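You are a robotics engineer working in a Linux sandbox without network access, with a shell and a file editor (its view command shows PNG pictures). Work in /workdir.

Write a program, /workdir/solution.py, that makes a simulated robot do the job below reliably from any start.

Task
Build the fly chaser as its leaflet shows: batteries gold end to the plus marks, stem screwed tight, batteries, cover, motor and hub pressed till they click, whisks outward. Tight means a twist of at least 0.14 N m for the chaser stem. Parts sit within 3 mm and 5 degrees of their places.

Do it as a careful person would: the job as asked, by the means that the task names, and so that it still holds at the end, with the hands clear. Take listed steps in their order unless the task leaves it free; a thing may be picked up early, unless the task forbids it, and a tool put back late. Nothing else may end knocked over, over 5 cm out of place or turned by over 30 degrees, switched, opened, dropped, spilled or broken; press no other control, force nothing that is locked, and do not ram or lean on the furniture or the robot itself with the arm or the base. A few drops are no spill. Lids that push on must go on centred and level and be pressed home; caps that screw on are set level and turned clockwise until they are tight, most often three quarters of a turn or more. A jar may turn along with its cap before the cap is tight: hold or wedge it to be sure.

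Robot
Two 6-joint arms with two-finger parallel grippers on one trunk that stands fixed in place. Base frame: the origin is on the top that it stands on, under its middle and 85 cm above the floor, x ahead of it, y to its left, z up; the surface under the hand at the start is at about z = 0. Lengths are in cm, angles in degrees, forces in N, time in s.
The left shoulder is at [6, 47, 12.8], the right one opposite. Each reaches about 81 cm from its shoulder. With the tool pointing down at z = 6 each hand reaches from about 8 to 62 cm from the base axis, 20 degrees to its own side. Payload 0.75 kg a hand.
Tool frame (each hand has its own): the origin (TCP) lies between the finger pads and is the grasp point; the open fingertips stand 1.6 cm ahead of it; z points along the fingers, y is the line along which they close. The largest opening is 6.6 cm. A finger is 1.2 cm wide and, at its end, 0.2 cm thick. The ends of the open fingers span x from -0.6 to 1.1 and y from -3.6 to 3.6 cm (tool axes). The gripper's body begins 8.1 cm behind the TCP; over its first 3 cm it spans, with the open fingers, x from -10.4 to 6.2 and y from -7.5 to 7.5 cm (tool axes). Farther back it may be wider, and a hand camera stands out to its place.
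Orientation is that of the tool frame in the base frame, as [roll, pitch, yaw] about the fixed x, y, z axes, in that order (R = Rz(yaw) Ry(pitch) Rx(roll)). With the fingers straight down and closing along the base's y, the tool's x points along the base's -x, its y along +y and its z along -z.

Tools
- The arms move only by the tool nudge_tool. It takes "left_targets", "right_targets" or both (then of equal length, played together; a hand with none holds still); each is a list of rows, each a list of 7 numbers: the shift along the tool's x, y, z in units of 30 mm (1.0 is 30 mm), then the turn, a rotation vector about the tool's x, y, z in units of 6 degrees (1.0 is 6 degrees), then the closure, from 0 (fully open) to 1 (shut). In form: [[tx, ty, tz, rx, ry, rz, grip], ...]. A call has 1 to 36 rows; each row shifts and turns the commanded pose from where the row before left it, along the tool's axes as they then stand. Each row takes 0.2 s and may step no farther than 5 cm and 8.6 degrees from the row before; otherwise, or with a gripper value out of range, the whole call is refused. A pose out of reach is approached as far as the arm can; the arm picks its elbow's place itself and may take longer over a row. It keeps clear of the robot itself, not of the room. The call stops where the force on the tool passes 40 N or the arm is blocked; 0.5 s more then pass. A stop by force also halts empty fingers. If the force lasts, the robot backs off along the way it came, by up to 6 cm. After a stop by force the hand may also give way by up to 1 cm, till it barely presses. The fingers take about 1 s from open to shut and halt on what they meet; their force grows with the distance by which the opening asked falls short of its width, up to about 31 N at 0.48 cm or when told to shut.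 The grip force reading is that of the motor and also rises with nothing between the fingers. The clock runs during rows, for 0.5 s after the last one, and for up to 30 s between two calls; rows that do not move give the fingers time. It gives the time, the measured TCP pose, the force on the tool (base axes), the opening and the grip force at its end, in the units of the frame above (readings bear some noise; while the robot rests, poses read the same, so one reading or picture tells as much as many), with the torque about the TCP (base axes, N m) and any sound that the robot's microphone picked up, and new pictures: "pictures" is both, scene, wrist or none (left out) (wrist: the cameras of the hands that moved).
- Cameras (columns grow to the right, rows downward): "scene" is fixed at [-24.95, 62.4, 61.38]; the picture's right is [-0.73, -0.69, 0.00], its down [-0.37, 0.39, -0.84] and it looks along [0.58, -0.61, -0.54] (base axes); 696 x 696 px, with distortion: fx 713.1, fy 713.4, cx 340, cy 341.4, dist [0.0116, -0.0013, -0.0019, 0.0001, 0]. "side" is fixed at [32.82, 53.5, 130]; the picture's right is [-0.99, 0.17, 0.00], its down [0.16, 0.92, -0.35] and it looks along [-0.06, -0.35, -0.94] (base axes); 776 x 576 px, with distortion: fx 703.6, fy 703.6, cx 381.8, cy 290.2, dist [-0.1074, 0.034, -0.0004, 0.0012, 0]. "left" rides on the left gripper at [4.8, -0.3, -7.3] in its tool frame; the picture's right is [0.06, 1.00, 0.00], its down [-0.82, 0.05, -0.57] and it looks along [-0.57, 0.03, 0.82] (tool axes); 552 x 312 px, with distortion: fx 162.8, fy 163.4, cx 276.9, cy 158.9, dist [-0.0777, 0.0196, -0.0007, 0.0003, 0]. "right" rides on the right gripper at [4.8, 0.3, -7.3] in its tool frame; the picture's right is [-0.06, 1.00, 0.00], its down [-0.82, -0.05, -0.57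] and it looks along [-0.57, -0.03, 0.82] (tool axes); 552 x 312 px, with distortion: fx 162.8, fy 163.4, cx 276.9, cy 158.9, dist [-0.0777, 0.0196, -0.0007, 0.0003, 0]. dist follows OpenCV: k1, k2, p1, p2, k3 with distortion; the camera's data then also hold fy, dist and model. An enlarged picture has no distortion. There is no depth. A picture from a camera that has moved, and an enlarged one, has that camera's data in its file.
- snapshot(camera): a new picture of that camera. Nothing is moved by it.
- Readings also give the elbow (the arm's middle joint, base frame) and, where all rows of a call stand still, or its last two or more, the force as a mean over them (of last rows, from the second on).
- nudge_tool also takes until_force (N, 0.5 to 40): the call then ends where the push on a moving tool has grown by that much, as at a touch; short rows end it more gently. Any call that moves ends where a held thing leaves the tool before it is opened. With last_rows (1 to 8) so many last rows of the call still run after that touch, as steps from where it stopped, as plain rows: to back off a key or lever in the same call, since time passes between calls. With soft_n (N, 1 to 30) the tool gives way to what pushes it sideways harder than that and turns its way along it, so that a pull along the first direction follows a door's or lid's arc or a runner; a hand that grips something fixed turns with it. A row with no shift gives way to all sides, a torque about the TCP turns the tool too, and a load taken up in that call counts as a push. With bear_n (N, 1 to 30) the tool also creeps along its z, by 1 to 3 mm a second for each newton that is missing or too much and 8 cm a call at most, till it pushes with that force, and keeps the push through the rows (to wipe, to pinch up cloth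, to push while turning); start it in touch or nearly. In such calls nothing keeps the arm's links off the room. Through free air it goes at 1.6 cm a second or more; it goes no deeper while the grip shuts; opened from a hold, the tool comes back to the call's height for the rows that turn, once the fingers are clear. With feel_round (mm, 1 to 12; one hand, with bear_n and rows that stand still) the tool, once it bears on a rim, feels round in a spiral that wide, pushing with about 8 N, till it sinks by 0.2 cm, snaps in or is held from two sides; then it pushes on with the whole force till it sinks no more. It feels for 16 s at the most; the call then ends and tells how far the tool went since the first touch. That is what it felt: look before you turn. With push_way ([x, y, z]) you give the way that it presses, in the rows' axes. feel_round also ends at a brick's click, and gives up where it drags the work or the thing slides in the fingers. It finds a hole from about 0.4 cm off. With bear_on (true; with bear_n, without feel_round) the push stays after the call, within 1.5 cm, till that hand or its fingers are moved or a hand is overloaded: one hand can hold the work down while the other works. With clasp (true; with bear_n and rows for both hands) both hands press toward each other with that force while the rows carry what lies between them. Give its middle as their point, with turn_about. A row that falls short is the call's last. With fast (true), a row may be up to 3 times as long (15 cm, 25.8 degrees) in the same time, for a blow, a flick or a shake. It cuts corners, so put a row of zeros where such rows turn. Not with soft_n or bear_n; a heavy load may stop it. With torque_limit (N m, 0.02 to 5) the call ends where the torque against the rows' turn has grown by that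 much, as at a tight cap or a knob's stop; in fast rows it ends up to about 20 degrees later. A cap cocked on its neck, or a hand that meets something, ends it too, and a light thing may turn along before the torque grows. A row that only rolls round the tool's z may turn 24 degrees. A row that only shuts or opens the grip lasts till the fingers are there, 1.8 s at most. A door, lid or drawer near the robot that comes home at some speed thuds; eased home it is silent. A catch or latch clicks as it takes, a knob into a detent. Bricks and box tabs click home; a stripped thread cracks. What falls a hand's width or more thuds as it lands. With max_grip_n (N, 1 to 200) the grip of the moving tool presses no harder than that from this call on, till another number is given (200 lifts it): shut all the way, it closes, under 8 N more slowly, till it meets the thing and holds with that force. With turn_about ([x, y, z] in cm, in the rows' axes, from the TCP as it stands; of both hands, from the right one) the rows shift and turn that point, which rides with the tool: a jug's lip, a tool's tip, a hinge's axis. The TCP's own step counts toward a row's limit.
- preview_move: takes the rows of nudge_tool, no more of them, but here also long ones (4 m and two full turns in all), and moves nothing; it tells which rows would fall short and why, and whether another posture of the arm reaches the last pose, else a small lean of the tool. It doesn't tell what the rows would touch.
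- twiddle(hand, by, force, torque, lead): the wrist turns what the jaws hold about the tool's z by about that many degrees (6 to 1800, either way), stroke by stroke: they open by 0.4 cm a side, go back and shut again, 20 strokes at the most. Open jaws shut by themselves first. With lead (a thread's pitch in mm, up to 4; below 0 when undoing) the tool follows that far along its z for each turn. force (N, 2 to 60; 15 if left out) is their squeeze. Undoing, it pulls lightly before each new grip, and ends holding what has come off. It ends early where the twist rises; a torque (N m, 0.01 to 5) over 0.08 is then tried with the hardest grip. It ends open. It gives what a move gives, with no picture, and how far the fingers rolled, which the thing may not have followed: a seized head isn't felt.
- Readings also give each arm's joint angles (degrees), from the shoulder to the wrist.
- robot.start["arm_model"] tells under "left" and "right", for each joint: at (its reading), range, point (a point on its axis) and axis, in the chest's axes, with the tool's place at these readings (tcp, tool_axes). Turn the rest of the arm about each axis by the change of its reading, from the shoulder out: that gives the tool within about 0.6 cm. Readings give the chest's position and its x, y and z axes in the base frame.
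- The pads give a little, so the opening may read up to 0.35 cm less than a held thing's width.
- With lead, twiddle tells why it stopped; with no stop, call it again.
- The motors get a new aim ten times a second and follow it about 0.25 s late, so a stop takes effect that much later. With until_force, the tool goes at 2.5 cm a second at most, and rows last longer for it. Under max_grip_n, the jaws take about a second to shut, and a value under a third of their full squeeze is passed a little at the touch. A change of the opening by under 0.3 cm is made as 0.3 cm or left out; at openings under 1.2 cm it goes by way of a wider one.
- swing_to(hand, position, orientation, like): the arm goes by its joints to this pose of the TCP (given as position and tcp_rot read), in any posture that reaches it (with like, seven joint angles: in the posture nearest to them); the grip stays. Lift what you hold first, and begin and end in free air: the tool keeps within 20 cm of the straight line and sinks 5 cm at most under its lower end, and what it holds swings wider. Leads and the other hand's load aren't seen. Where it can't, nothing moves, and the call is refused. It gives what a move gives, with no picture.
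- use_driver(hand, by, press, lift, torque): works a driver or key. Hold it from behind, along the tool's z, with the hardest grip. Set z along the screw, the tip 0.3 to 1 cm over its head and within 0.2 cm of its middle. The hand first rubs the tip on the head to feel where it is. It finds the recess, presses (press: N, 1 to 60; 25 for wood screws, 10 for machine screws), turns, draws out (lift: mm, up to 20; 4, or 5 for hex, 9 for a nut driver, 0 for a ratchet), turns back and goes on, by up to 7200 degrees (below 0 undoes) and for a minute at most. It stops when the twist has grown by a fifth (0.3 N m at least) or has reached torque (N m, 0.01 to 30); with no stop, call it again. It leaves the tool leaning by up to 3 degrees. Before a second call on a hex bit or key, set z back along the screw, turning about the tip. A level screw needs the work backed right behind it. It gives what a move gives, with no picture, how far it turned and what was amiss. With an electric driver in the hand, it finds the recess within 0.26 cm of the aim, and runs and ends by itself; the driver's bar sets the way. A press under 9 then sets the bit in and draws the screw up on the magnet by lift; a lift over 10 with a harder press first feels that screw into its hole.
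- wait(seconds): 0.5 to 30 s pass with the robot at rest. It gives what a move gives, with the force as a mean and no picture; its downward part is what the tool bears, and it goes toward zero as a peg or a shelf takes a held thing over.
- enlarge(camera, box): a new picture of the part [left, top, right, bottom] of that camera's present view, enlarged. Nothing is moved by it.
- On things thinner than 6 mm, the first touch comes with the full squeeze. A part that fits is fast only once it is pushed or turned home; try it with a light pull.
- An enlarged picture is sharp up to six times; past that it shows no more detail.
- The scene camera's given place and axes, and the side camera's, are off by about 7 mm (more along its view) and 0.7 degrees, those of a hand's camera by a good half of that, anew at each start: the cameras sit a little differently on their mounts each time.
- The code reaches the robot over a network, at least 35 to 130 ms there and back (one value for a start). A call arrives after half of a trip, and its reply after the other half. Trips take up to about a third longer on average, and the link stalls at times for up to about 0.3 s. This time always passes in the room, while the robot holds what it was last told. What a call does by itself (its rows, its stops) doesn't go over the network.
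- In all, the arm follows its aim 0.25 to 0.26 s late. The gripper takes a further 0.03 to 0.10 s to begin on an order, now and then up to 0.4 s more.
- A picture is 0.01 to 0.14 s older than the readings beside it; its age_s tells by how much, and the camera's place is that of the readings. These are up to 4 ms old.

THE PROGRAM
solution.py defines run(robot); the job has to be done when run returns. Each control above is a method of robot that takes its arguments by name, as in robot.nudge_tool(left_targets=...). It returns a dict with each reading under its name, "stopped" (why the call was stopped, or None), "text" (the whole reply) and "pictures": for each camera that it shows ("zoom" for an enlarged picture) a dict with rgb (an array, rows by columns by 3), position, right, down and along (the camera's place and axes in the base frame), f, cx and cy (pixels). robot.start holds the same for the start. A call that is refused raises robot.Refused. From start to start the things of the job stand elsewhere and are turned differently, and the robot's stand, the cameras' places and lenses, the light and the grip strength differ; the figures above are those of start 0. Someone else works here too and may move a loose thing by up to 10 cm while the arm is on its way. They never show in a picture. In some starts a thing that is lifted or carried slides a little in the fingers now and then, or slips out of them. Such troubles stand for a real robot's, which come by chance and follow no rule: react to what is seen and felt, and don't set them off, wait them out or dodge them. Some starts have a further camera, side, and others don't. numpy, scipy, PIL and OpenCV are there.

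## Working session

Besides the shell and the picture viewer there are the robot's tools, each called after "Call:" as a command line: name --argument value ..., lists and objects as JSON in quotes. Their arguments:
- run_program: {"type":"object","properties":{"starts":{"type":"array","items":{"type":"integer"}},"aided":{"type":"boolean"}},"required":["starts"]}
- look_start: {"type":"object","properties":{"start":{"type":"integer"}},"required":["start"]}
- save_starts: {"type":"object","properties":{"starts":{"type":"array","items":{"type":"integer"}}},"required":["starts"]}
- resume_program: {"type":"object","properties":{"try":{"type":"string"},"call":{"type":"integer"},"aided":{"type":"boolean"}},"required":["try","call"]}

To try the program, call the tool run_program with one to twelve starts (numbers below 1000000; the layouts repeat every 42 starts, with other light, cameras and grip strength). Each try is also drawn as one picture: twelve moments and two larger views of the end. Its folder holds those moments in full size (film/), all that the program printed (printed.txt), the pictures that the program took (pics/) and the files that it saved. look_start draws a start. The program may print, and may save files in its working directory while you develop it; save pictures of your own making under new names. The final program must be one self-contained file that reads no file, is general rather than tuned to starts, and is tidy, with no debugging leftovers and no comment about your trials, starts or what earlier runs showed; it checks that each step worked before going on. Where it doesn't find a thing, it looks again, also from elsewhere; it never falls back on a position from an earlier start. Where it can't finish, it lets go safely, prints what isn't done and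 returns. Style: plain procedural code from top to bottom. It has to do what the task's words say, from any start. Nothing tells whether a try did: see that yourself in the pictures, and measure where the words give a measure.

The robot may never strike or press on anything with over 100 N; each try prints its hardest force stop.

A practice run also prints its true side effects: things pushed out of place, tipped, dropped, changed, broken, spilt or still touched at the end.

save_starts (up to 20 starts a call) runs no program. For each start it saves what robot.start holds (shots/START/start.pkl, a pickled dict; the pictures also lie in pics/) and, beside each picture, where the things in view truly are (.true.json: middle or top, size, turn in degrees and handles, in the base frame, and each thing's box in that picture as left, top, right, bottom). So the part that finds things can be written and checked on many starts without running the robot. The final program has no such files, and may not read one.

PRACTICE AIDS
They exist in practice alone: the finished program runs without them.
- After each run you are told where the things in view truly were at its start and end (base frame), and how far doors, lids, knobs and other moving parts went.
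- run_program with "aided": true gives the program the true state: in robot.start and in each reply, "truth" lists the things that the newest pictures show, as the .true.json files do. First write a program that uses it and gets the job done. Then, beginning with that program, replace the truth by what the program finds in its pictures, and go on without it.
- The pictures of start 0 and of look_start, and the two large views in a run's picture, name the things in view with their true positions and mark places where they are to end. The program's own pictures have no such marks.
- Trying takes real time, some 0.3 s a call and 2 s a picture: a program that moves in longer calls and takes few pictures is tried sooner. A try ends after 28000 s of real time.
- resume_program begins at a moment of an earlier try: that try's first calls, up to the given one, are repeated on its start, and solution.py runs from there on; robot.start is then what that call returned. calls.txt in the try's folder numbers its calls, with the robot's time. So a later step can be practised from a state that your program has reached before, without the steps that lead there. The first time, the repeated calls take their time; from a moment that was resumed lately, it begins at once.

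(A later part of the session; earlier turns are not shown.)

```bash
cd /workdir; cat dev/lib.py; cat src/f_look.py
```

```text
"""dev helpers: loads the src modules"""
import glob,pickle,json,time,sys,os
for _f in sorted(glob.glob('/workdir/src/*.py')): exec(compile(open(_f).read(),_f,'exec'))
np.set_printoptions(precision=2,suppress=True,linewidth=200)
_s=open('/workdir/dev/shapes_p.py').read()
exec(_s[_s.index('def mkview'):])
ALL=pickle.load(open('/workdir/dev/truth.pkl','rb'))
def undist(p):
    K=np.array([[p['f'],0,p['cx']],[0,p['fy'],p['cy']],[0,0,1]]);K2=K.copy();K2[1,1]=p['f']
    return {**p,'rgb':cv2.undistort(p['rgb'],K,np.array(p['dist']),None,K2)}
def start(s): return pickle.load(open(f'/workdir/shots/{s}/start.pkl','rb'))
def crop(v,P,r,n=480):
    px,d=project(v,P);k=n/2/(r*v['f']/d)
    M=np.array([[k,0,n/2-k*px[0]],[0,k,n/2-k*px[1]]])
    return dict(v,rgb=cv2.warpAffine(v['rgb'],M,(n,n),flags=cv2.INTER_CUBIC),f=v['f']*k,c=v['c']*k+M[:,2])
def rd_tool(h,r): return pose(Rotation.from_euler('xyz',r[h+'_tcp_rot'],degrees=True).as_matrix(),r[h+'_position'])
def rd_q(h,r): return np.delete(r[h+'_joint angles'],2)
def tr(things,name): return [t for t in things if t['name']==name]
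def room_from_truth(th):
    B=[make_body('table',np.eye(4)),make_body('trunk',np.eye(4))]
    for n,k in(('board','small parts board'),('leaflet','fly chaser leaflet'),('scale','market dial scale')):
        for t in tr(th,k):B.append(make_body(n,pose(rot((t['yaw']+90)*Z),[*t['centre'][:2],0])))
    B.append(make_body('printer',B[2]['T']@shift(26.1,41,0)))
    for t in tr(th,'chaser stem'):B.append(make_body('stem',shift(*t['centre'][:2],.8)))
    for t in tr(th,'fly chaser base'):B.append(make_body('base',pose(rot(t['yaw']*Z),[*t['centre'][:2],.8])))
    for t in tr(th,'battery cover'):B.append(make_body('cover',pose(rot(t['yaw']*Z),[*t['centre'][:2],.8])))
    return B
def plot(series,xl,yl,w=300,h=220,grid=(1,.5),line=False):
    im=np.full((h,w,3),255,np.uint8);f=lambda x,y:(int((x-xl[0])/(xl[1]-xl[0])*w),int(h-(y-yl[0])/(yl[1]-yl[0])*h))
    for x in np.arange(np.ceil(xl[0]/grid[0]),xl[1]/grid[0])*grid[0]:cv2.line(im,f(x,yl[0]),f(x,yl[1]),(120,)*3 if x==0 else(220,)*3)
    for y in np.arange(np.ceil(yl[0]/grid[1]),yl[1]/grid[1])*grid[1]:cv2.line(im,f(xl[0],y),f(xl[1],y),(120,)*3 if y==0 else(220,)*3)
    for (xs,ys),c in zip(series,[(255,0,0),(0,0,255),(0,160,0),(0,160,200),(200,0,200),(0,0,0)]*9):
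        P=[f(x,y) for x,y in zip(xs,ys) if np.isfinite(x+y)]
        for p in P:cv2.circle(im,p,2,c,-1)
        if line and P:cv2.polylines(im,[np.array(P)],False,c)
    return cv2.rectangle(im,(0,0),(w-1,h-1),(0,0,0))
def pack(v): return {**{k:v[k] for k in('hand','joints','f','c','T')},'rgb':v['rgb'].round().clip(0,255).astype(np.uint8),'opening':float(2*v['hiders'][0]['shape']['points'][:,1][v['hiders'][0]['shape']['points'][:,1]>=0].min())}
def unpack(v):
    v=dict(v,rgb=v['rgb'].astype(np.float32));v['hiders']=[dict(shape=make_shape(finger_solids(v['opening'],HIDDEN)),T=v['T']@inv(state[v['hand']]['mount']))];v['maps']={};v['open']=sight_map(v,[]);return v
def bgr(v): return v['rgb'][...,::-1].clip(0,255).astype(np.uint8)
def truth_of(s):
    A=ALL[s%42];return A
def offline(D):
    class R: pass
    r=R();r.start=dict(pictures=D['start']);begin(r)
    for h in HANDS: state[h]['mount']=state[h]['seat']=D['seat'][h]
TN=dict(base='fly chaser base',battery='chaser battery',cover='battery cover',stem='chaser stem',motor='motor head',hub='red rotor hub',whisk='pink fly whisk',board='small parts board',leaflet='fly chaser leaflet',scale='market dial scale')
def versus(b,th,off=(0,0,0)):
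    c=middle_of(b)-off;t=min(tr(th,TN[b['name']]),key=lambda t:norm(c-t['centre']));R=b['T'][:3,:3]
    yaw=heading(R[:,2] if b['name']=='motor' else R[:,0])
    return f"{b['name']:8s} m{b['match']:.2f} d{c-t['centre']} yaw {(yaw-t['yaw']+180)%360-180:.0f} tilt {angle(R[:,2],Z):.0f}/{t['tilt']}"
class Rec:
    """records the replies"""
    def __init__(s,robot,n0=0):
        s.r=robot;s.start=robot.start;s.Refused=robot.Refused;s.n=n0;s.k=0;s.f=None;s.known=robot.start.get('truth',[]);s.put(('start',{},robot.start))
    def put(s,e):
        if s.f is None or s.f.tell()>30e6:s.f=open(f'rec{s.k or ""}.pkl','wb');s.k+=1
        pickle.dump(e,s.f);s.f.flush()
    def __getattr__(s,name):
        if name[0]=='_':raise AttributeError(name)
        def c(**k):
            s.n+=1
            try:r=getattr(s.r,name)(**k)
            except s.Refused as e:
                s.n-=1;s.put((name,k,str(e)));raise
            if r['pictures']:s.known=r.get('truth',[])
            s.put((name,k,{**r,'pictures':{a:{**b,'rgb':cv2.imencode('.png',b['rgb'],[cv2.IMWRITE_PNG_COMPRESSION,1])[1]} for a,b in r['pictures'].items()}}));return r
        return c
def records(d):
    L=[]
    for p in sorted(glob.glob(d+'/rec*.pkl')):
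        f=open(p,'rb')
        while True:
            try:L.append(pickle.load(f))
            except EOFError:break
    return L
def vs(b):
    th=[t for t in getattr(state['robot'],'known',[]) if t['name']==TN[b['name']]]
    return versus(dict(b,shape=SHAPES[b['name']],match=b.get('match',0)),th) if th else f"{b['name']} m{b.get('match',0):.2f}"
class Diverged(BaseException):pass
class Replay:
    class Refused(Exception):pass
    def __init__(s,d,n=0):
        s.L=records(d);s.start=s.L[0][2];s.n=n
    def __getattr__(s,name):
        if name[0]=='_':raise AttributeError(name)
        def c(**k):
            s.n+=1
            if s.n>=len(s.L) or s.L[s.n][0]!=name:raise Diverged(f'call {s.n}: {name} vs {s.L[s.n][0] if s.n<len(s.L) else None}')
            r=s.L[s.n][2]
            if isinstance(r,str):raise s.Refused(r)
            return {**r,'pictures':{a:{**b,'rgb':cv2.imdecode(b['rgb'],-1)} for a,b in r['pictures'].items()}}
        return c
def layout(d=None): return ALL[int((d or os.getcwd()).split('start')[-1])%42]
def save_state(label):
    n=state['robot'].n
    pickle.dump(dict({k:v for k,v in state.items() if k!='robot'},start=state['robot'].start),open(f'ck_{n:04d}_{label}.pkl','wb'))
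def load_state(robot,path):
    S=pickle.load(open(path,'rb'));start=S.pop('start');state.clear();state.update(dict(clicks=0,failed=[]),**S,robot=robot)
    for h in HANDS:state[h].setdefault('came_from',None)
    for b in state['things']:
        if b.get('fixed') or b.pop('entered',0):b['trust']=2
        if 'T' in b:b['T']=pose(Rotation.from_matrix(b['T'][:3,:3]).as_matrix(),b['T'][:3,3])
    robot.start=start
    for b in state['things']:
        if b['name'] in SHAPES:b['shape']=SHAPES[b['name']]
def resume(robot,path):
    n=int(os.path.basename(path).split('_')[1]);r=Rec(robot,n);now=robot.start;load_state(r,path if path[0]=='/' else '/workdir/runs/'+path)
    state['reading']=now if 'left_position' in now else state['reading']
def F(h): return state['reading'][h+'_force']
def sound(r):
    return [l for l in r['text'].split('\n') if any(w in l.lower() for w in('sound','heard','click','thud','crack'))]
def strain(h):
    q=read_joints(h);c=state[h]['command'];r=state['reading']
    W=np.r_[np.array(r.get(h+'_mean force',r[h+'_force']))/100,np.radians(r[h+'_ft_torque'])]
    return f"F{np.round(W[:3]*100)} defl{None if c is None else q-c+sag(h,q)} tau{np.degrees(jacobian(h,q).T@W)}"
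_nd=[0]
def dump(views,lines):
    ims=[]
    for v in views:
        im=bgr(v).copy()
        for vv,b,l in lines:
            if vv is v:
                w=pull(v,b,l,1.2)[1];px=project(v,apply(b['T'],l['local']))[0]
                for p,ww in zip(px,w):cv2.circle(im,tuple(np.rint(p*16).astype(int)),18,(0,255,0) if ww>.4 else (255,0,255),-1,cv2.LINE_AA,4)
        ims.append(im)
    _nd[0]+=1;mont(ims,len(ims),f"fit{getattr(state['robot'],'n',0):04d}_{_nd[0]:03d}.jpg",640)
def extra(r): return {k:v for k,v in r.items() if not k.startswith(('left','right','chest')) and k not in('text','t','truth','pictures','stops so far') and v}
def truth(name): return [(t['centre'],t['yaw'],t['tilt']) for t in getattr(state['robot'],'known',[]) if t['name']==TN[name]]
def verdict():
    with suppress(Exception):
        th=state['robot'].snapshot(camera='scene').get('truth',[])
        note('END',*[f"{n}{t['centre']}/{t['yaw']:.0f}/{t['tilt']}" for n in('base','cover','stem','motor','hub','whisk') for t in tr(th,TN[n])])
def offline_state(path):
    class R: Refused=KeyError;n=0
    load_state(R(),glob.glob('/workdir/runs/'+path)[0])
trace=[]
_log=[None]
def note(*a):
    if _log[0] is None:_log[0]=open('log.txt','w') if '/runs/' in os.getcwd() else sys.stdout
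    print(getattr(state.get('robot'),'n',''),*[round(float(x),2) if isinstance(x,(float,np.floating)) else x for x in a],file=_log[0],flush=True)
def extra(r): return {k:(v[:90] if isinstance(v,str) else v) for k,v in r.items() if not k.startswith(('left','right','chest','stopped ')) and k not in('text','t','truth','pictures','stops so far') and v}
DRAW=[False]

run_job=run
def go_on(robot,pat):
    """continues the job from a checkpoint"""
    resume(robot,glob.glob('/workdir/runs/'+pat)[0])
    done=[b['name'] for b in state['things'] if b.get('fixed')]
    try:
        for name,seat in STEPS:
            if name in done:done.remove(name)
            else:mount(name,seat)
    except Trouble as e:print('gave up',e)
    back_out()
    for h in HANDS:park(h)
    verdict()
def view_at(L,n):
    """the view of recorded call n (L without refusals), by the present calibration"""
    k=n
    while 'left_position' not in L[k][2]:k-=1
    state['reading']=L[k][2];hand=L[n][1]['camera'];shot=L[n][2]['pictures']['zoom']
    view = dict(hand=hand, joints=read_joints(hand), f=shot['f'], c=np.array([shot['cx'], shot['cy']]),
                rgb=cv2.GaussianBlur(cv2.imdecode(shot['rgb'],-1).astype(np.float32), (0, 0), 0.7), maps={},
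                hiders=[dict(shape=make_shape(finger_solids(opening(hand), HIDDEN))), hand_shape(OTHER[hand])])
    return dict(place_view(view), open=sight_map(view, []))
def good(d): return [e for e in records(d) if not isinstance(e[2],str)]


# ---------------------------------------------------------------------------
# Taking pictures with the hands' cameras
# ---------------------------------------------------------------------------

def hand_shape(hand):
    """The fingers and the body of a gripper, as they hide things from the other hand's camera."""
    solids = finger_solids(opening(hand), HIDDEN) + [(HIDDEN, box(2.8, 7.6, (-11, -7.8))), (HIDDEN, lathe([(3.5, -11), (3.5, -22)], n=8))]
    return dict(shape=make_shape(solids), T=tool(hand))


def picture(hand, middle=None, half_width=None):
    """An enlarged picture about a pixel of the hand's camera, or its whole view."""
    if state['stirred']:
        call('wait', seconds=0.5)
    size = np.array(state['robot'].start['pictures'][hand]['rgb'].shape[1::-1])
    half = size / 2 if half_width is None else np.clip(half_width, size[0] / 12, size[0] / 2) * size / size[0]
    middle = np.clip(size / 2 if middle is None else middle, half, size - half)
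    frame = np.r_[middle - half, middle + half].round().astype(int).tolist()
    reply = state['robot'].enlarge(camera=hand, box=frame)
    shot, state['clicks'] = reply['pictures']['zoom'], state['clicks'] + clicked(reply)
    view = dict(hand=hand, joints=read_joints(hand), f=shot['f'], c=np.array([shot['cx'], shot['cy']]),
                rgb=cv2.GaussianBlur(shot['rgb'].astype(np.float32), (0, 0), 0.7), maps={},
                hiders=[dict(shape=make_shape(finger_solids(opening(hand), HIDDEN))), hand_shape(OTHER[hand])])
    return dict(place_view(view), open=sight_map(view, []))


def place_view(view):
    """Puts a view where the calibration says that it was taken from."""
    arm = state[view['hand']]
    T = tool_at(view['hand'], view['joints'] + arm['offsets'])
    view['T'], view['hiders'][0]['T'] = T @ arm['mount'], T
    return view


def lens(hand, T):
    shot = state['robot'].start['pictures'][hand]
    return dict(T=T @ state[hand]['mount'], f=shot['f'], c=np.array([shot['cx'], shot['cy']]), rgb=shot['rgb'])


def close_up(hand, points, slack):
    """A picture that is filled by these points and some cm about them."""
    camera = lens(hand, tool(hand))
    px, depth = project(camera, points)
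    low, high = px.min(0), px.max(0)
    half = (high - low) / 2 + slack * camera['f'] / max(depth.mean(), 3)
    return picture(hand, (low + high) / 2, max(half[0], half[1] * camera['rgb'].shape[1] / camera['rgb'].shape[0]))


def corners_of(body):
    return apply(body['T'], body['shape']['points'])


def viewpoints(hand, point, distances, steepness, count=900):
    """Postures from which the camera sees a point past the fingers, and the directions that it looks in."""
    random, mount = state['random'], state[hand]['mount']
    dip, bearing = np.radians(random.uniform(*steepness, count)), random.uniform(0, 2 * np.pi, count)
    looks = np.column_stack([np.cos(dip) * np.cos(bearing), np.cos(dip) * np.sin(bearing), -np.sin(dip)])
    ahead = unit(np.column_stack([random.uniform(-0.35, 0.35, count), random.uniform(-0.52, -0.36, count), np.ones(count)]))
    ahead = ahead @ mount[:3, :3].T
    R = frames(random.normal(size=(count, 3)), looks) @ np.swapaxes(frames(X, ahead), 1, 2)
    T = np.zeros((count, 4, 4)) + np.eye(4)
    T[:, :3, :3], T[:, :3, 3] = R, point - random.uniform(*distances, count)[:, None] * looks - R @ mount[:3, 3]
    postures = joints_for(hand, T, posture(hand))
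    keep = np.flatnonzero((joint_room(postures) > 6) & (abs(postures[:, 3]) < 110) & (postures[:, 2] < 140))
    keep = keep[room_at(hand, postures[keep], obstacles(hand)) > 3.2]
    return postures[keep], looks[keep]


def effort(hand, postures):
    return norm((postures - posture(hand)) * [1, 1, 1, 0.6, 0.6, 0.4])


def share_in_sight(hand, joints, points, bodies):
    """The share of the points that the hand's camera would see from a posture."""
    T, other = tool_at(hand, joints), arm_body(OTHER[hand])['balls'][FINGERS + 14:]
    camera = lens(hand, T)
    eye, fingers = camera['T'][:3, 3], dict(shape=make_shape(finger_solids(opening(hand), HIDDEN)), T=T)
    passing = cdist(np.linspace(eye, points.mean(0), 12), other[:, :3]) - other[:, 3]
    clear = (cast_all(bodies + [fingers, hand_shape(OTHER[hand])], eye, points - eye)[0] > 0.97) & in_picture(camera, project(camera, points)[0], 6)
    return clear.mean() * (passing.min() > 0.5)


def look_at(hand, points, bodies, earlier=(), distances=(14, 22), steepness=(45, 85), slack=2.0, across=None, most_hidden=0.35):
    """Takes a close-up of points from where these bodies do not hide them, and from another side than in earlier views."""
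    middle = points.mean(0)
    for farther in (0, 8, 16):
        postures, looks = viewpoints(hand, middle, np.add(distances, farther), steepness)
        cost = effort(hand, postures)
        for view in earlier:
            cost += 6 * np.maximum(45 - angle(looks, middle - view['T'][:3, 3]), 0)
        if across is not None:
            cost += 150 * abs(looks @ across)
        best = np.argsort(cost)[:20]
        hidden = np.array([1 - share_in_sight(hand, joints, points, bodies) for joints in postures[best]])
        if len(best) and hidden.min() < most_hidden:
            travel(hand, postures[best[np.argmin(cost[best] + 400 * hidden)]])
            return close_up(hand, points, slack)
    raise NoWay(f'the {hand} camera finds no free view')


# ---------------------------------------------------------------------------
# Calibration: the cameras' seats from the fingers, the joints' offsets from sightings of things that lie still
# ---------------------------------------------------------------------------

def find_mount(hand):
    """Fits the camera's seat to the open fingers; where they do not stand out, the wrist turns to another background."""
    fingers = dict(shape=make_shape(finger_solids(FULL_OPENING, BLACK)), T=np.eye(4), used=True)
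    for wrist in ((0, 0, 0), (0, -20, 40), (0, -20, -40), (20, -30, 90)):
        with suppress(NoWay):
            travel(hand, HOME[hand] + np.r_[0, 0, 0, wrist])
        rig = dict(T=MOUNTS[hand], info=spread(0.3, 0.4))
        view = dict(picture(hand, (277, 159), 125), rig=rig, T=rig['T'], hiders=[])
        for reach in (30, 8):
            fit([view], [fingers], reach, [rig])
        note('mount', hand, fingers['match'], gap(MOUNTS[hand], rig['T']))  # debug
        if fingers['match'] > 0.6:
            state[hand]['mount'] = state[hand]['seat'] = rig['T']
            return


def sighting(view, body, doubt):
    """Where the camera was with respect to a body, if the body shows well within so many cm of its place."""
    shown, view = dict(shape=body['shape'], T=body['T'], used=True), dict(view)
    if doubt > 0.6:
        poses = [moved(body['T'], np.r_[0, 0, 0, 0, 0, k * doubt]) for k in (-1, 0, 1)]
        shown['T'] = max(search([view], body['shape'], poses, disc_of(doubt, 0.3)), key=lambda found: found[0])[1]
    view['rig'] = rig = dict(T=view['T'], info=spread(3, 6))
    for reach in (16, 7):
        fit([view], [shown], reach, [rig])
    if shown['match'] < 0.42 or shown['seen'] < 60:
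        return []
    root = np.linalg.cholesky(inv(rig['cov'] + inv(spread(0.04, 0.08)))).T
    return [dict(hand=view['hand'], joints=view['joints'], body=body, camera=inv(shown['T']) @ view['T'], root=root)]


def lever(arm):
    """Turns a small move of a rigid thing about one point into the same move about a point that lies so far from it."""
    return np.block([[np.eye(3), np.radians(np.cross(np.eye(3), arm).T)], [np.zeros((3, 3)), np.eye(3)]])


def solve_offsets(sightings, marks):
    """Finds the offsets, mounts and poses of the marks that explain the sightings best.  Returns each sighting's misfit."""
    doubts = np.r_[[0.7, 0.5, 0.5, 2.5, 2.5, 2.5, 0.015, 0.015, 0.03, 0.3, 0.3, 0.3] * 2, [6] * 6 * len(marks)]
    for softness in (1000, 100, 30, 10, 5, 4, 4, 4):
        x = np.concatenate([np.r_[state[hand]['offsets'], gap(np.eye(4), state[hand]['mount'] @ inv(state[hand]['seat']))]
                            for hand in HANDS] + [np.zeros(6)] * len(marks))
        rows, errors, misfits = [np.diag(1 / doubts)], [x / doubts], []
        for s in sightings:
            arm, J = state[s['hand']], np.zeros((6, len(x)))
            T = tool_at(s['hand'], s['joints'] + arm['offsets'])
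            camera = T @ arm['mount']
            i, j = 12 * HANDS.index(s['hand']), 24 + 6 * [mark is s['body'] for mark in marks].index(True)
            J[:, i:i + 6] = jacobian(s['hand'], s['joints'] + arm['offsets'], arm['mount'][:3, 3])
            J[:, i + 6:i + 12] = lever((camera - T)[:3, 3]) @ np.kron(np.eye(2), T[:3, :3])
            J[:, j:j + 6] = -lever((camera - s['body']['T'])[:3, 3])
            error = s['root'] @ gap(s['body']['T'] @ s['camera'], camera)
            weight = (1 + (norm(error) / softness) ** 2) ** -0.5
            rows, errors, misfits = rows + [weight * s['root'] @ J], errors + [weight * error], misfits + [norm(error)]
        for k, mark in enumerate(marks):
            if mark['name'] == 'board':
                rows.append(np.eye(len(x))[26 + 6 * k:29 + 6 * k] / 0.05)
                errors.append(np.r_[mark['T'][2, 3], rotvec(mark['T'])[:2]] / 0.05)
        step = -np.linalg.lstsq(np.vstack(rows), np.concatenate(errors), rcond=None)[0]
        for hand, part in zip(HANDS, step[:24].reshape(2, 12)):
            state[hand]['offsets'] = state[hand]['offsets'] + part[:6]
            state[hand]['mount'] = moved(np.eye(4), part[6:]) @ state[hand]['mount']
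        for mark, part in zip(marks, step[24:].reshape(-1, 6)):
            mark['T'] = moved(mark['T'], part)
    return np.array(misfits)
```

```bash
cd /workdir/runs; cut -c1-220 058_start7/log.txt | sed -n 1,200p | grep -v 'creep\|push' | tail -120; cat 058_start7/printed.txt | tail -20
```

```text
4 mount left 0.91 [-0.32 -0.23  0.43 -0.19 -0.21 -0.  ]
7 mount right 0.96 [ 0.22  0.14 -0.43  0.21 -0.17  0.04]
101 cal 35 [ 2.  2.  2.  3.  2.  2.  2.  1.  3.  2.  2.  2.  3.  3.  3. 26.  7.  4. 50.  4.  6. 25.  6.  3.  2. 22.  6. 11.  2.  4.  1.  2.  5. 16. 14.] [-0.05  0.23 -0.3  -0.93  0.32 -0.06] [-0.27 -0.1  -0.48  1.8  -0.8
101 found whisk[39. 18.  3.]0.86 whisk[25. 21.  1.]0.83 battery[45. 21.  1.]0.84 battery[37. 31.  1.]0.79 motor[ 40. -23.   3.]0.50 hub[ 36. -34.   2.]0.68 cover[ 26. -32.   3.]0.65 stem[ 38. -19.   8.]0.60
109 battery  m0.82 d[0.17 0.24 0.02] yaw 0 tilt 14/16
109   by board 0.72 [-0.02 -0.11  0.08 -0.   -0.01 -0.03]
109 misfit [-11.27 -36.94  -3.53] 28.44
109 plan left direct 13.11 [0.58 0.   0.81] [ 0.23 -0.08 -0.97] 1.44 1.8 
114 hover 0.79 126 [ 0.   -0.02  0.16  1.13  0.75 -0.08]
121 shut 1.32 28.8
124 held 0.75 [ 0.06 -0.01 -0.02 -1.44 -1.74 -0.9 ]
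124 carry left direct 16.5
128 held 0.81 [ 0.   -0.01  0.01  0.24  0.53  0.49]
131 cmp 0.74 0.75 held [-0.02  0.01  0.01 -0.05 -0.31 -0.  ] on [-0.04 -0.01  0.11 -0.28 -0.51 -0.  ]
138 cmp 0.67 0.64 held [-0.02  0.    0.03  0.   -0.21  0.04] on [-0.    0.02  0.08  0.08  0.42 -0.11]
142 cmp 0.73 0.64 held [ 0.01 -0.   -0.02  0.33  0.09  0.17] on [-0.01  0.04 -0.    0.13  0.25 -0.1 ]
169 cmp 0.73 0.65 held [ 0.01 -0.    0.02  0.13  0.39 -0.48] on [-0.01 -0.02 -0.    0.05 -0.39  0.16]
169 misfit [-0.19 -0.09  0.76] 1.35
172 held 0.79 [ 0.05  0.01 -0.1   7.52 -0.55  4.38]
177 cmp 0.75 0.64 held [-0.06  0.    0.09  0.26  0.03 -0.14] on [-0.   -0.02  0.01 -0.14  0.4   0.09]
205 cmp 0.69 0.61 held [ 0.02 -0.02 -0.01  0.42  0.49  0.56] on [ 0.02  0.12 -0.03 -0.17 -0.34  0.02]
205 misfit [-0.38  0.    0.79] 1.58
208 held 0.74 [ 0.03  0.01 -0.04  4.33  0.48  1.61]
212 cmp 0.71 0.62 held [-0.05  0.01  0.07  0.36 -0.52  0.04] on [-0.01 -0.09 -0.02  0.08 -0.11  0.05]
246 cmp 0.61 0.61 held [-0.01 -0.    0.02  0.18  0.02  0.19] on [-0.05 -0.   -0.02  0.05  0.12  0.15]
246 misfit [-0.3  -0.13  0.99] 5.16
249 held 0.53 [ 0.08 -0.01 -0.12  2.71 -0.14  1.11]
254 cmp 0.71 0.6 held [-0.09  0.01  0.11 -0.05 -0.26  0.14] on [-0.17  0.04 -0.02 -0.04  0.03  1.91]
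281 cmp 0.68 0.63 held [ 0.02 -0.    0.   -0.09  1.23 -0.17] on [-0.02 -0.03  0.01  0.12  0.03  0.32]
281 misfit [-0.51 -0.18  0.59] 1.67
284 held 0.68 [ 0.05 -0.   -0.1  -0.41 -1.31  0.08]
284 TROUBLE the battery does not go in
297 chaser 0.74 [ 0.06  0.02 -0.13  0.05 -0.55  0.4 ]
298 held 0.72 [-0.01 -0.02  0.23 -4.94  0.   -2.63]
298 carry left direct 18.42
305 held 0.79 [-0.01  0.    0.02 -1.6   1.03 -0.43]
308 cmp 0.8 0.75 held [ 0.01  0.01 -0.03 -0.61 -1.09  0.24] on [-0.09 -0.02  0.15 -0.37  0.4  -0.05]
314 cmp 0.77 0.71 held [-0.05  0.01  0.06  0.41  0.32  0.13] on [-0.02  0.03  0.04 -0.35  0.06 -0.25]
318 cmp 0.78 0.69 held [ 0.03 -0.01 -0.03  0.4  -0.03  0.18] on [ 0.02  0.01  0.04  0.02  0.23 -0.1 ]
341 cmp 0.65 0.6 held [ 0.01  0.    0.02  0.2   1.35 -0.64] on [-0.    0.07 -0.03  0.13  0.02 -0.23]
341 misfit [-0.07 -0.07  0.78] 2.45
363 nudge_tool {'stopped': 'stopped in row 3 (left hand): the force on the tool passed its limit at 40 N (the readings'}
375 battery  m0.72 d[0.37 0.18 0.1 ] yaw 1 tilt 6/11
375   by board 0.83 [-0.04 -0.01  0.12  0.   -0.01  0.  ]
375   by base 0.8 [-0.09  0.09 -0.17  0.   -0.59  2.31]
375 misfit [-0.26 -0.02  0.03] 0.09
375 top right 0.21 0.6 [-0.03  0.   -1.  ]
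380 hover 0.81 91 [ 0.05 -0.03  0.13 -0.36  0.55 -0.11]
407 nudge_tool {'heard': 'snap'}
416 battery  m0.64 d[0.36 0.21 0.1 ] yaw 0 tilt 6/8
416   by base 0.6 [-0.16  0.   -0.01  0.45  0.18  0.35]
416 misfit [-0.   -0.01  0.04] 1.17
416 HOME battery [([37.4, 30.4, 0.7], -176.0, 136), ([23.6, -11.5, 4.1], 170.0, 8)]
425 battery  m0.82 d[0.12 0.33 0.05] yaw 1 tilt 3/136
425   by board 0.77 [-0.13  0.02 -0.29 -0.01  0.    0.01]
425 misfit [ -6.01 -46.92  -3.96] 14.54
425 plan left direct 13.47 [0.44 0.23 1.1 ] [ 0.2   0.17 -0.96] 1.44 1.8 
430 hover 0.94 126 [ 0.06 -0.12  0.26  0.84  1.1   0.01]
437 shut 1.32 28.7
440 held 0.95 [-0.09 -0.    0.05 -3.18 -1.53 -0.62]
440 carry left handover 22.55
440 meet 22.55 [-0.2  -0.44 -0.99] [0.   0.41 0.91]
446 held 0.83 [  0.01   0.01  -0.   -10.29   1.41  -2.79]
454 held 0.7 [-0.13  0.49  0.05  2.94 -6.08 -4.98]
454 TROUBLE the battery has slid in the fingers
466 chaser 0.68 [ 0.02  0.01 -0.11 -0.49 -0.77  0.08]
467 held 0.78 [ 0.14 -0.52  0.02 -1.64  4.77  6.38]
467 carry left direct 8.45
474 held 0.89 [ -0.     0.02  -0.   -12.58  -0.03  -2.95]
474 TROUBLE the way is out of reach
486 chaser 0.73 [-0.02  0.02  0.1   0.53  0.54 -0.17]
487 held 0.79 [-0.02 -0.01  0.31  1.89  0.22 -0.23]
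487 carry left direct 8.1
490 swing_to {'stopped': 'stopped (left hand): the held thing left the tool; the commanded pose is now the measured ', 'heard': 'thud'}
490 TROUBLE the battery slipped out of the fingers
492 swing_to {'heard': 'thud'}
493 nudge_tool {'heard': 'thud, thud'}
494 swing_to {'heard': 'thud'}
499 chaser 0.71 [-0.04 -0.01  0.02 -0.    0.45  0.37]
544 found whisk[39. 18.  3.]0.86 motor[ 40. -23.   3.]0.50 hub[ 36. -34.   2.]0.68 cover[ 26. -32.   3.]0.65 stem[ 38. -19.   8.]0.60 whisk[24. 21.  2.]0.67
586 found whisk[39. 18.  3.]0.86 motor[ 40. -23.   3.]0.50 hub[ 36. -34.   2.]0.68 cover[ 26. -32.   3.]0.65 stem[ 38. -19.   8.]0.60 whisk[24. 21.  2.]0.67
586 TROUBLE the battery is not in sight
595 chaser 0.69 [ 0.    0.01 -0.07 -0.25 -0.43 -0.25]
633 found whisk[39. 18.  3.]0.86 motor[ 40. -23.   3.]0.50 hub[ 36. -34.   2.]0.68 cover[ 26. -32.   3.]0.65 stem[ 38. -19.   8.]0.60 whisk[24. 21.  2.]0.67
633 TROUBLE the battery is not in sight
642 chaser 0.69 [-0.01 -0.04 -0.09  0.23  0.35 -0.1 ]
688 found whisk[39. 18.  3.]0.86 motor[ 40. -23.   3.]0.50 hub[ 36. -34.   2.]0.68 cover[ 26. -32.   3.]0.65 stem[ 38. -19.   8.]0.60 whisk[24. 21.  2.]0.67
688 TROUBLE the battery is not in sight
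697 chaser 0.7 [ 0.02  0.03  0.04 -0.25  0.01  0.06]
738 found whisk[39. 18.  3.]0.86 motor[ 40. -23.   3.]0.50 hub[ 36. -34.   2.]0.68 cover[ 26. -32.   3.]0.65 stem[ 38. -19.   8.]0.60 whisk[24. 21.  2.]0.67
738 TROUBLE the battery is not in sight
747 chaser 0.65 [-0.02 -0.01  0.04 -0.23 -0.16 -0.  ]
789 found whisk[39. 18.  3.]0.86 motor[ 40. -23.   3.]0.50 hub[ 36. -34.   2.]0.68 cover[ 26. -32.   3.]0.65 stem[ 38. -19.   8.]0.60 whisk[24. 21.  2.]0.67
789 TROUBLE the battery is not in sight
798 chaser 0.67 [ 0.02  0.02  0.08  0.11 -0.12  0.01]
843 found whisk[39. 18.  3.]0.86 motor[ 40. -23.   3.]0.50 hub[ 36. -34.   2.]0.68 cover[ 26. -32.   3.]0.65 stem[ 38. -19.   8.]0.60 whisk[24. 21.  2.]0.67
843 TROUBLE the battery is not in sight
852 chaser 0.67 [-0.02  0.   -0.11  0.08 -0.01  0.01]
898 found whisk[39. 18.  3.]0.86 motor[ 40. -23.   3.]0.50 hub[ 36. -34.   2.]0.68 cover[ 26. -32.   3.]0.65 stem[ 38. -19.   8.]0.60 whisk[24. 21.  2.]0.67
898 TROUBLE the battery is not in sight
907 chaser 0.67 [ 0.03 -0.04  0.03  0.04 -0.12 -0.15]
949 found whisk[39. 18.  3.]0.86 motor[ 40. -23.   3.]0.50 hub[ 36. -34.   2.]0.68 cover[ 26. -32.   3.]0.65 stem[ 38. -19.   8.]0.60 whisk[24. 21.  2.]0.67
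949 TROUBLE the battery is not in sight
958 chaser 0.6 [ 0.03 -0.01 -0.01  0.09  0.23  0.2 ]
1000 found whisk[39. 18.  3.]0.86 motor[ 40. -23.   3.]0.50 hub[ 36. -34.   2.]0.68 cover[ 26. -32.   3.]0.65 stem[ 38. -19.   8.]0.60 whisk[24. 21.  2.]0.67
1000 TROUBLE the battery is not in sight
1009 chaser 0.61 [-0.05  0.01  0.05 -0.03  0.05 -0.28]
1051 found whisk[39. 18.  3.]0.86 motor[ 40. -23.   3.]0.50 hub[ 36. -34.   2.]0.68 cover[ 26. -32.   3.]0.65 stem[ 38. -19.   8.]0.60 whisk[24. 21.  2.]0.67
1051 TROUBLE the battery is not in sight
1060 chaser 0.79 [-0.01 -0.   -0.01 -0.08  0.39  0.1 ]
1102 found whisk[39. 18.  3.]0.86 motor[ 40. -23.   3.]0.50 hub[ 36. -34.   2.]0.68 cover[ 26. -32.   3.]0.65 stem[ 38. -19.   8.]0.60 whisk[24. 21.  2.]0.67
1102 TROUBLE the battery is not in sight
1111 chaser 0.75 [ 0.    0.03 -0.03 -0.22 -0.25  0.28]
1155 found whisk[39. 18.  3.]0.86 motor[ 40. -23.   3.]0.50 hub[ 36. -34.   2.]0.68 cover[ 26. -32.   3.]0.65 stem[ 38. -19.   8.]0.60 whisk[24. 21.  2.]0.67
1155 TROUBLE the battery is not in sight
1160 END base[20.4, -12.5, 2.7]/170/3 cover[25.3, -31.7, 2.8]/-12/0 stem[37.6, -18.9, 7.5]/90/0 motor[39.4, -23.7, 2.4]/-165/90 hub[35.4, -34.1, 1.6]/-90/0 whisk[24.2, 20.7, 2.0]/-37/78 whisk[38.6, 17.4, 2.4]/-90/0
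battery: the battery does not go in
battery: the battery has slid in the fingers
battery: the way is out of reach
battery: the battery slipped out of the fingers
battery: the battery is not in sight
battery: the battery is not in sight
battery: the battery is not in sight
battery: the battery is not in sight
battery: the battery is not in sight
battery: the battery is not in sight
battery: the battery is not in sight
battery: the battery is not in sight
battery: the battery is not in sight
battery: the battery is not in sight
battery: the battery is not in sight
battery: the battery is not in sight
Giving up: the battery is not home. Not fitted: battery, cover, stem, motor, hub, whisk, whisk.
```

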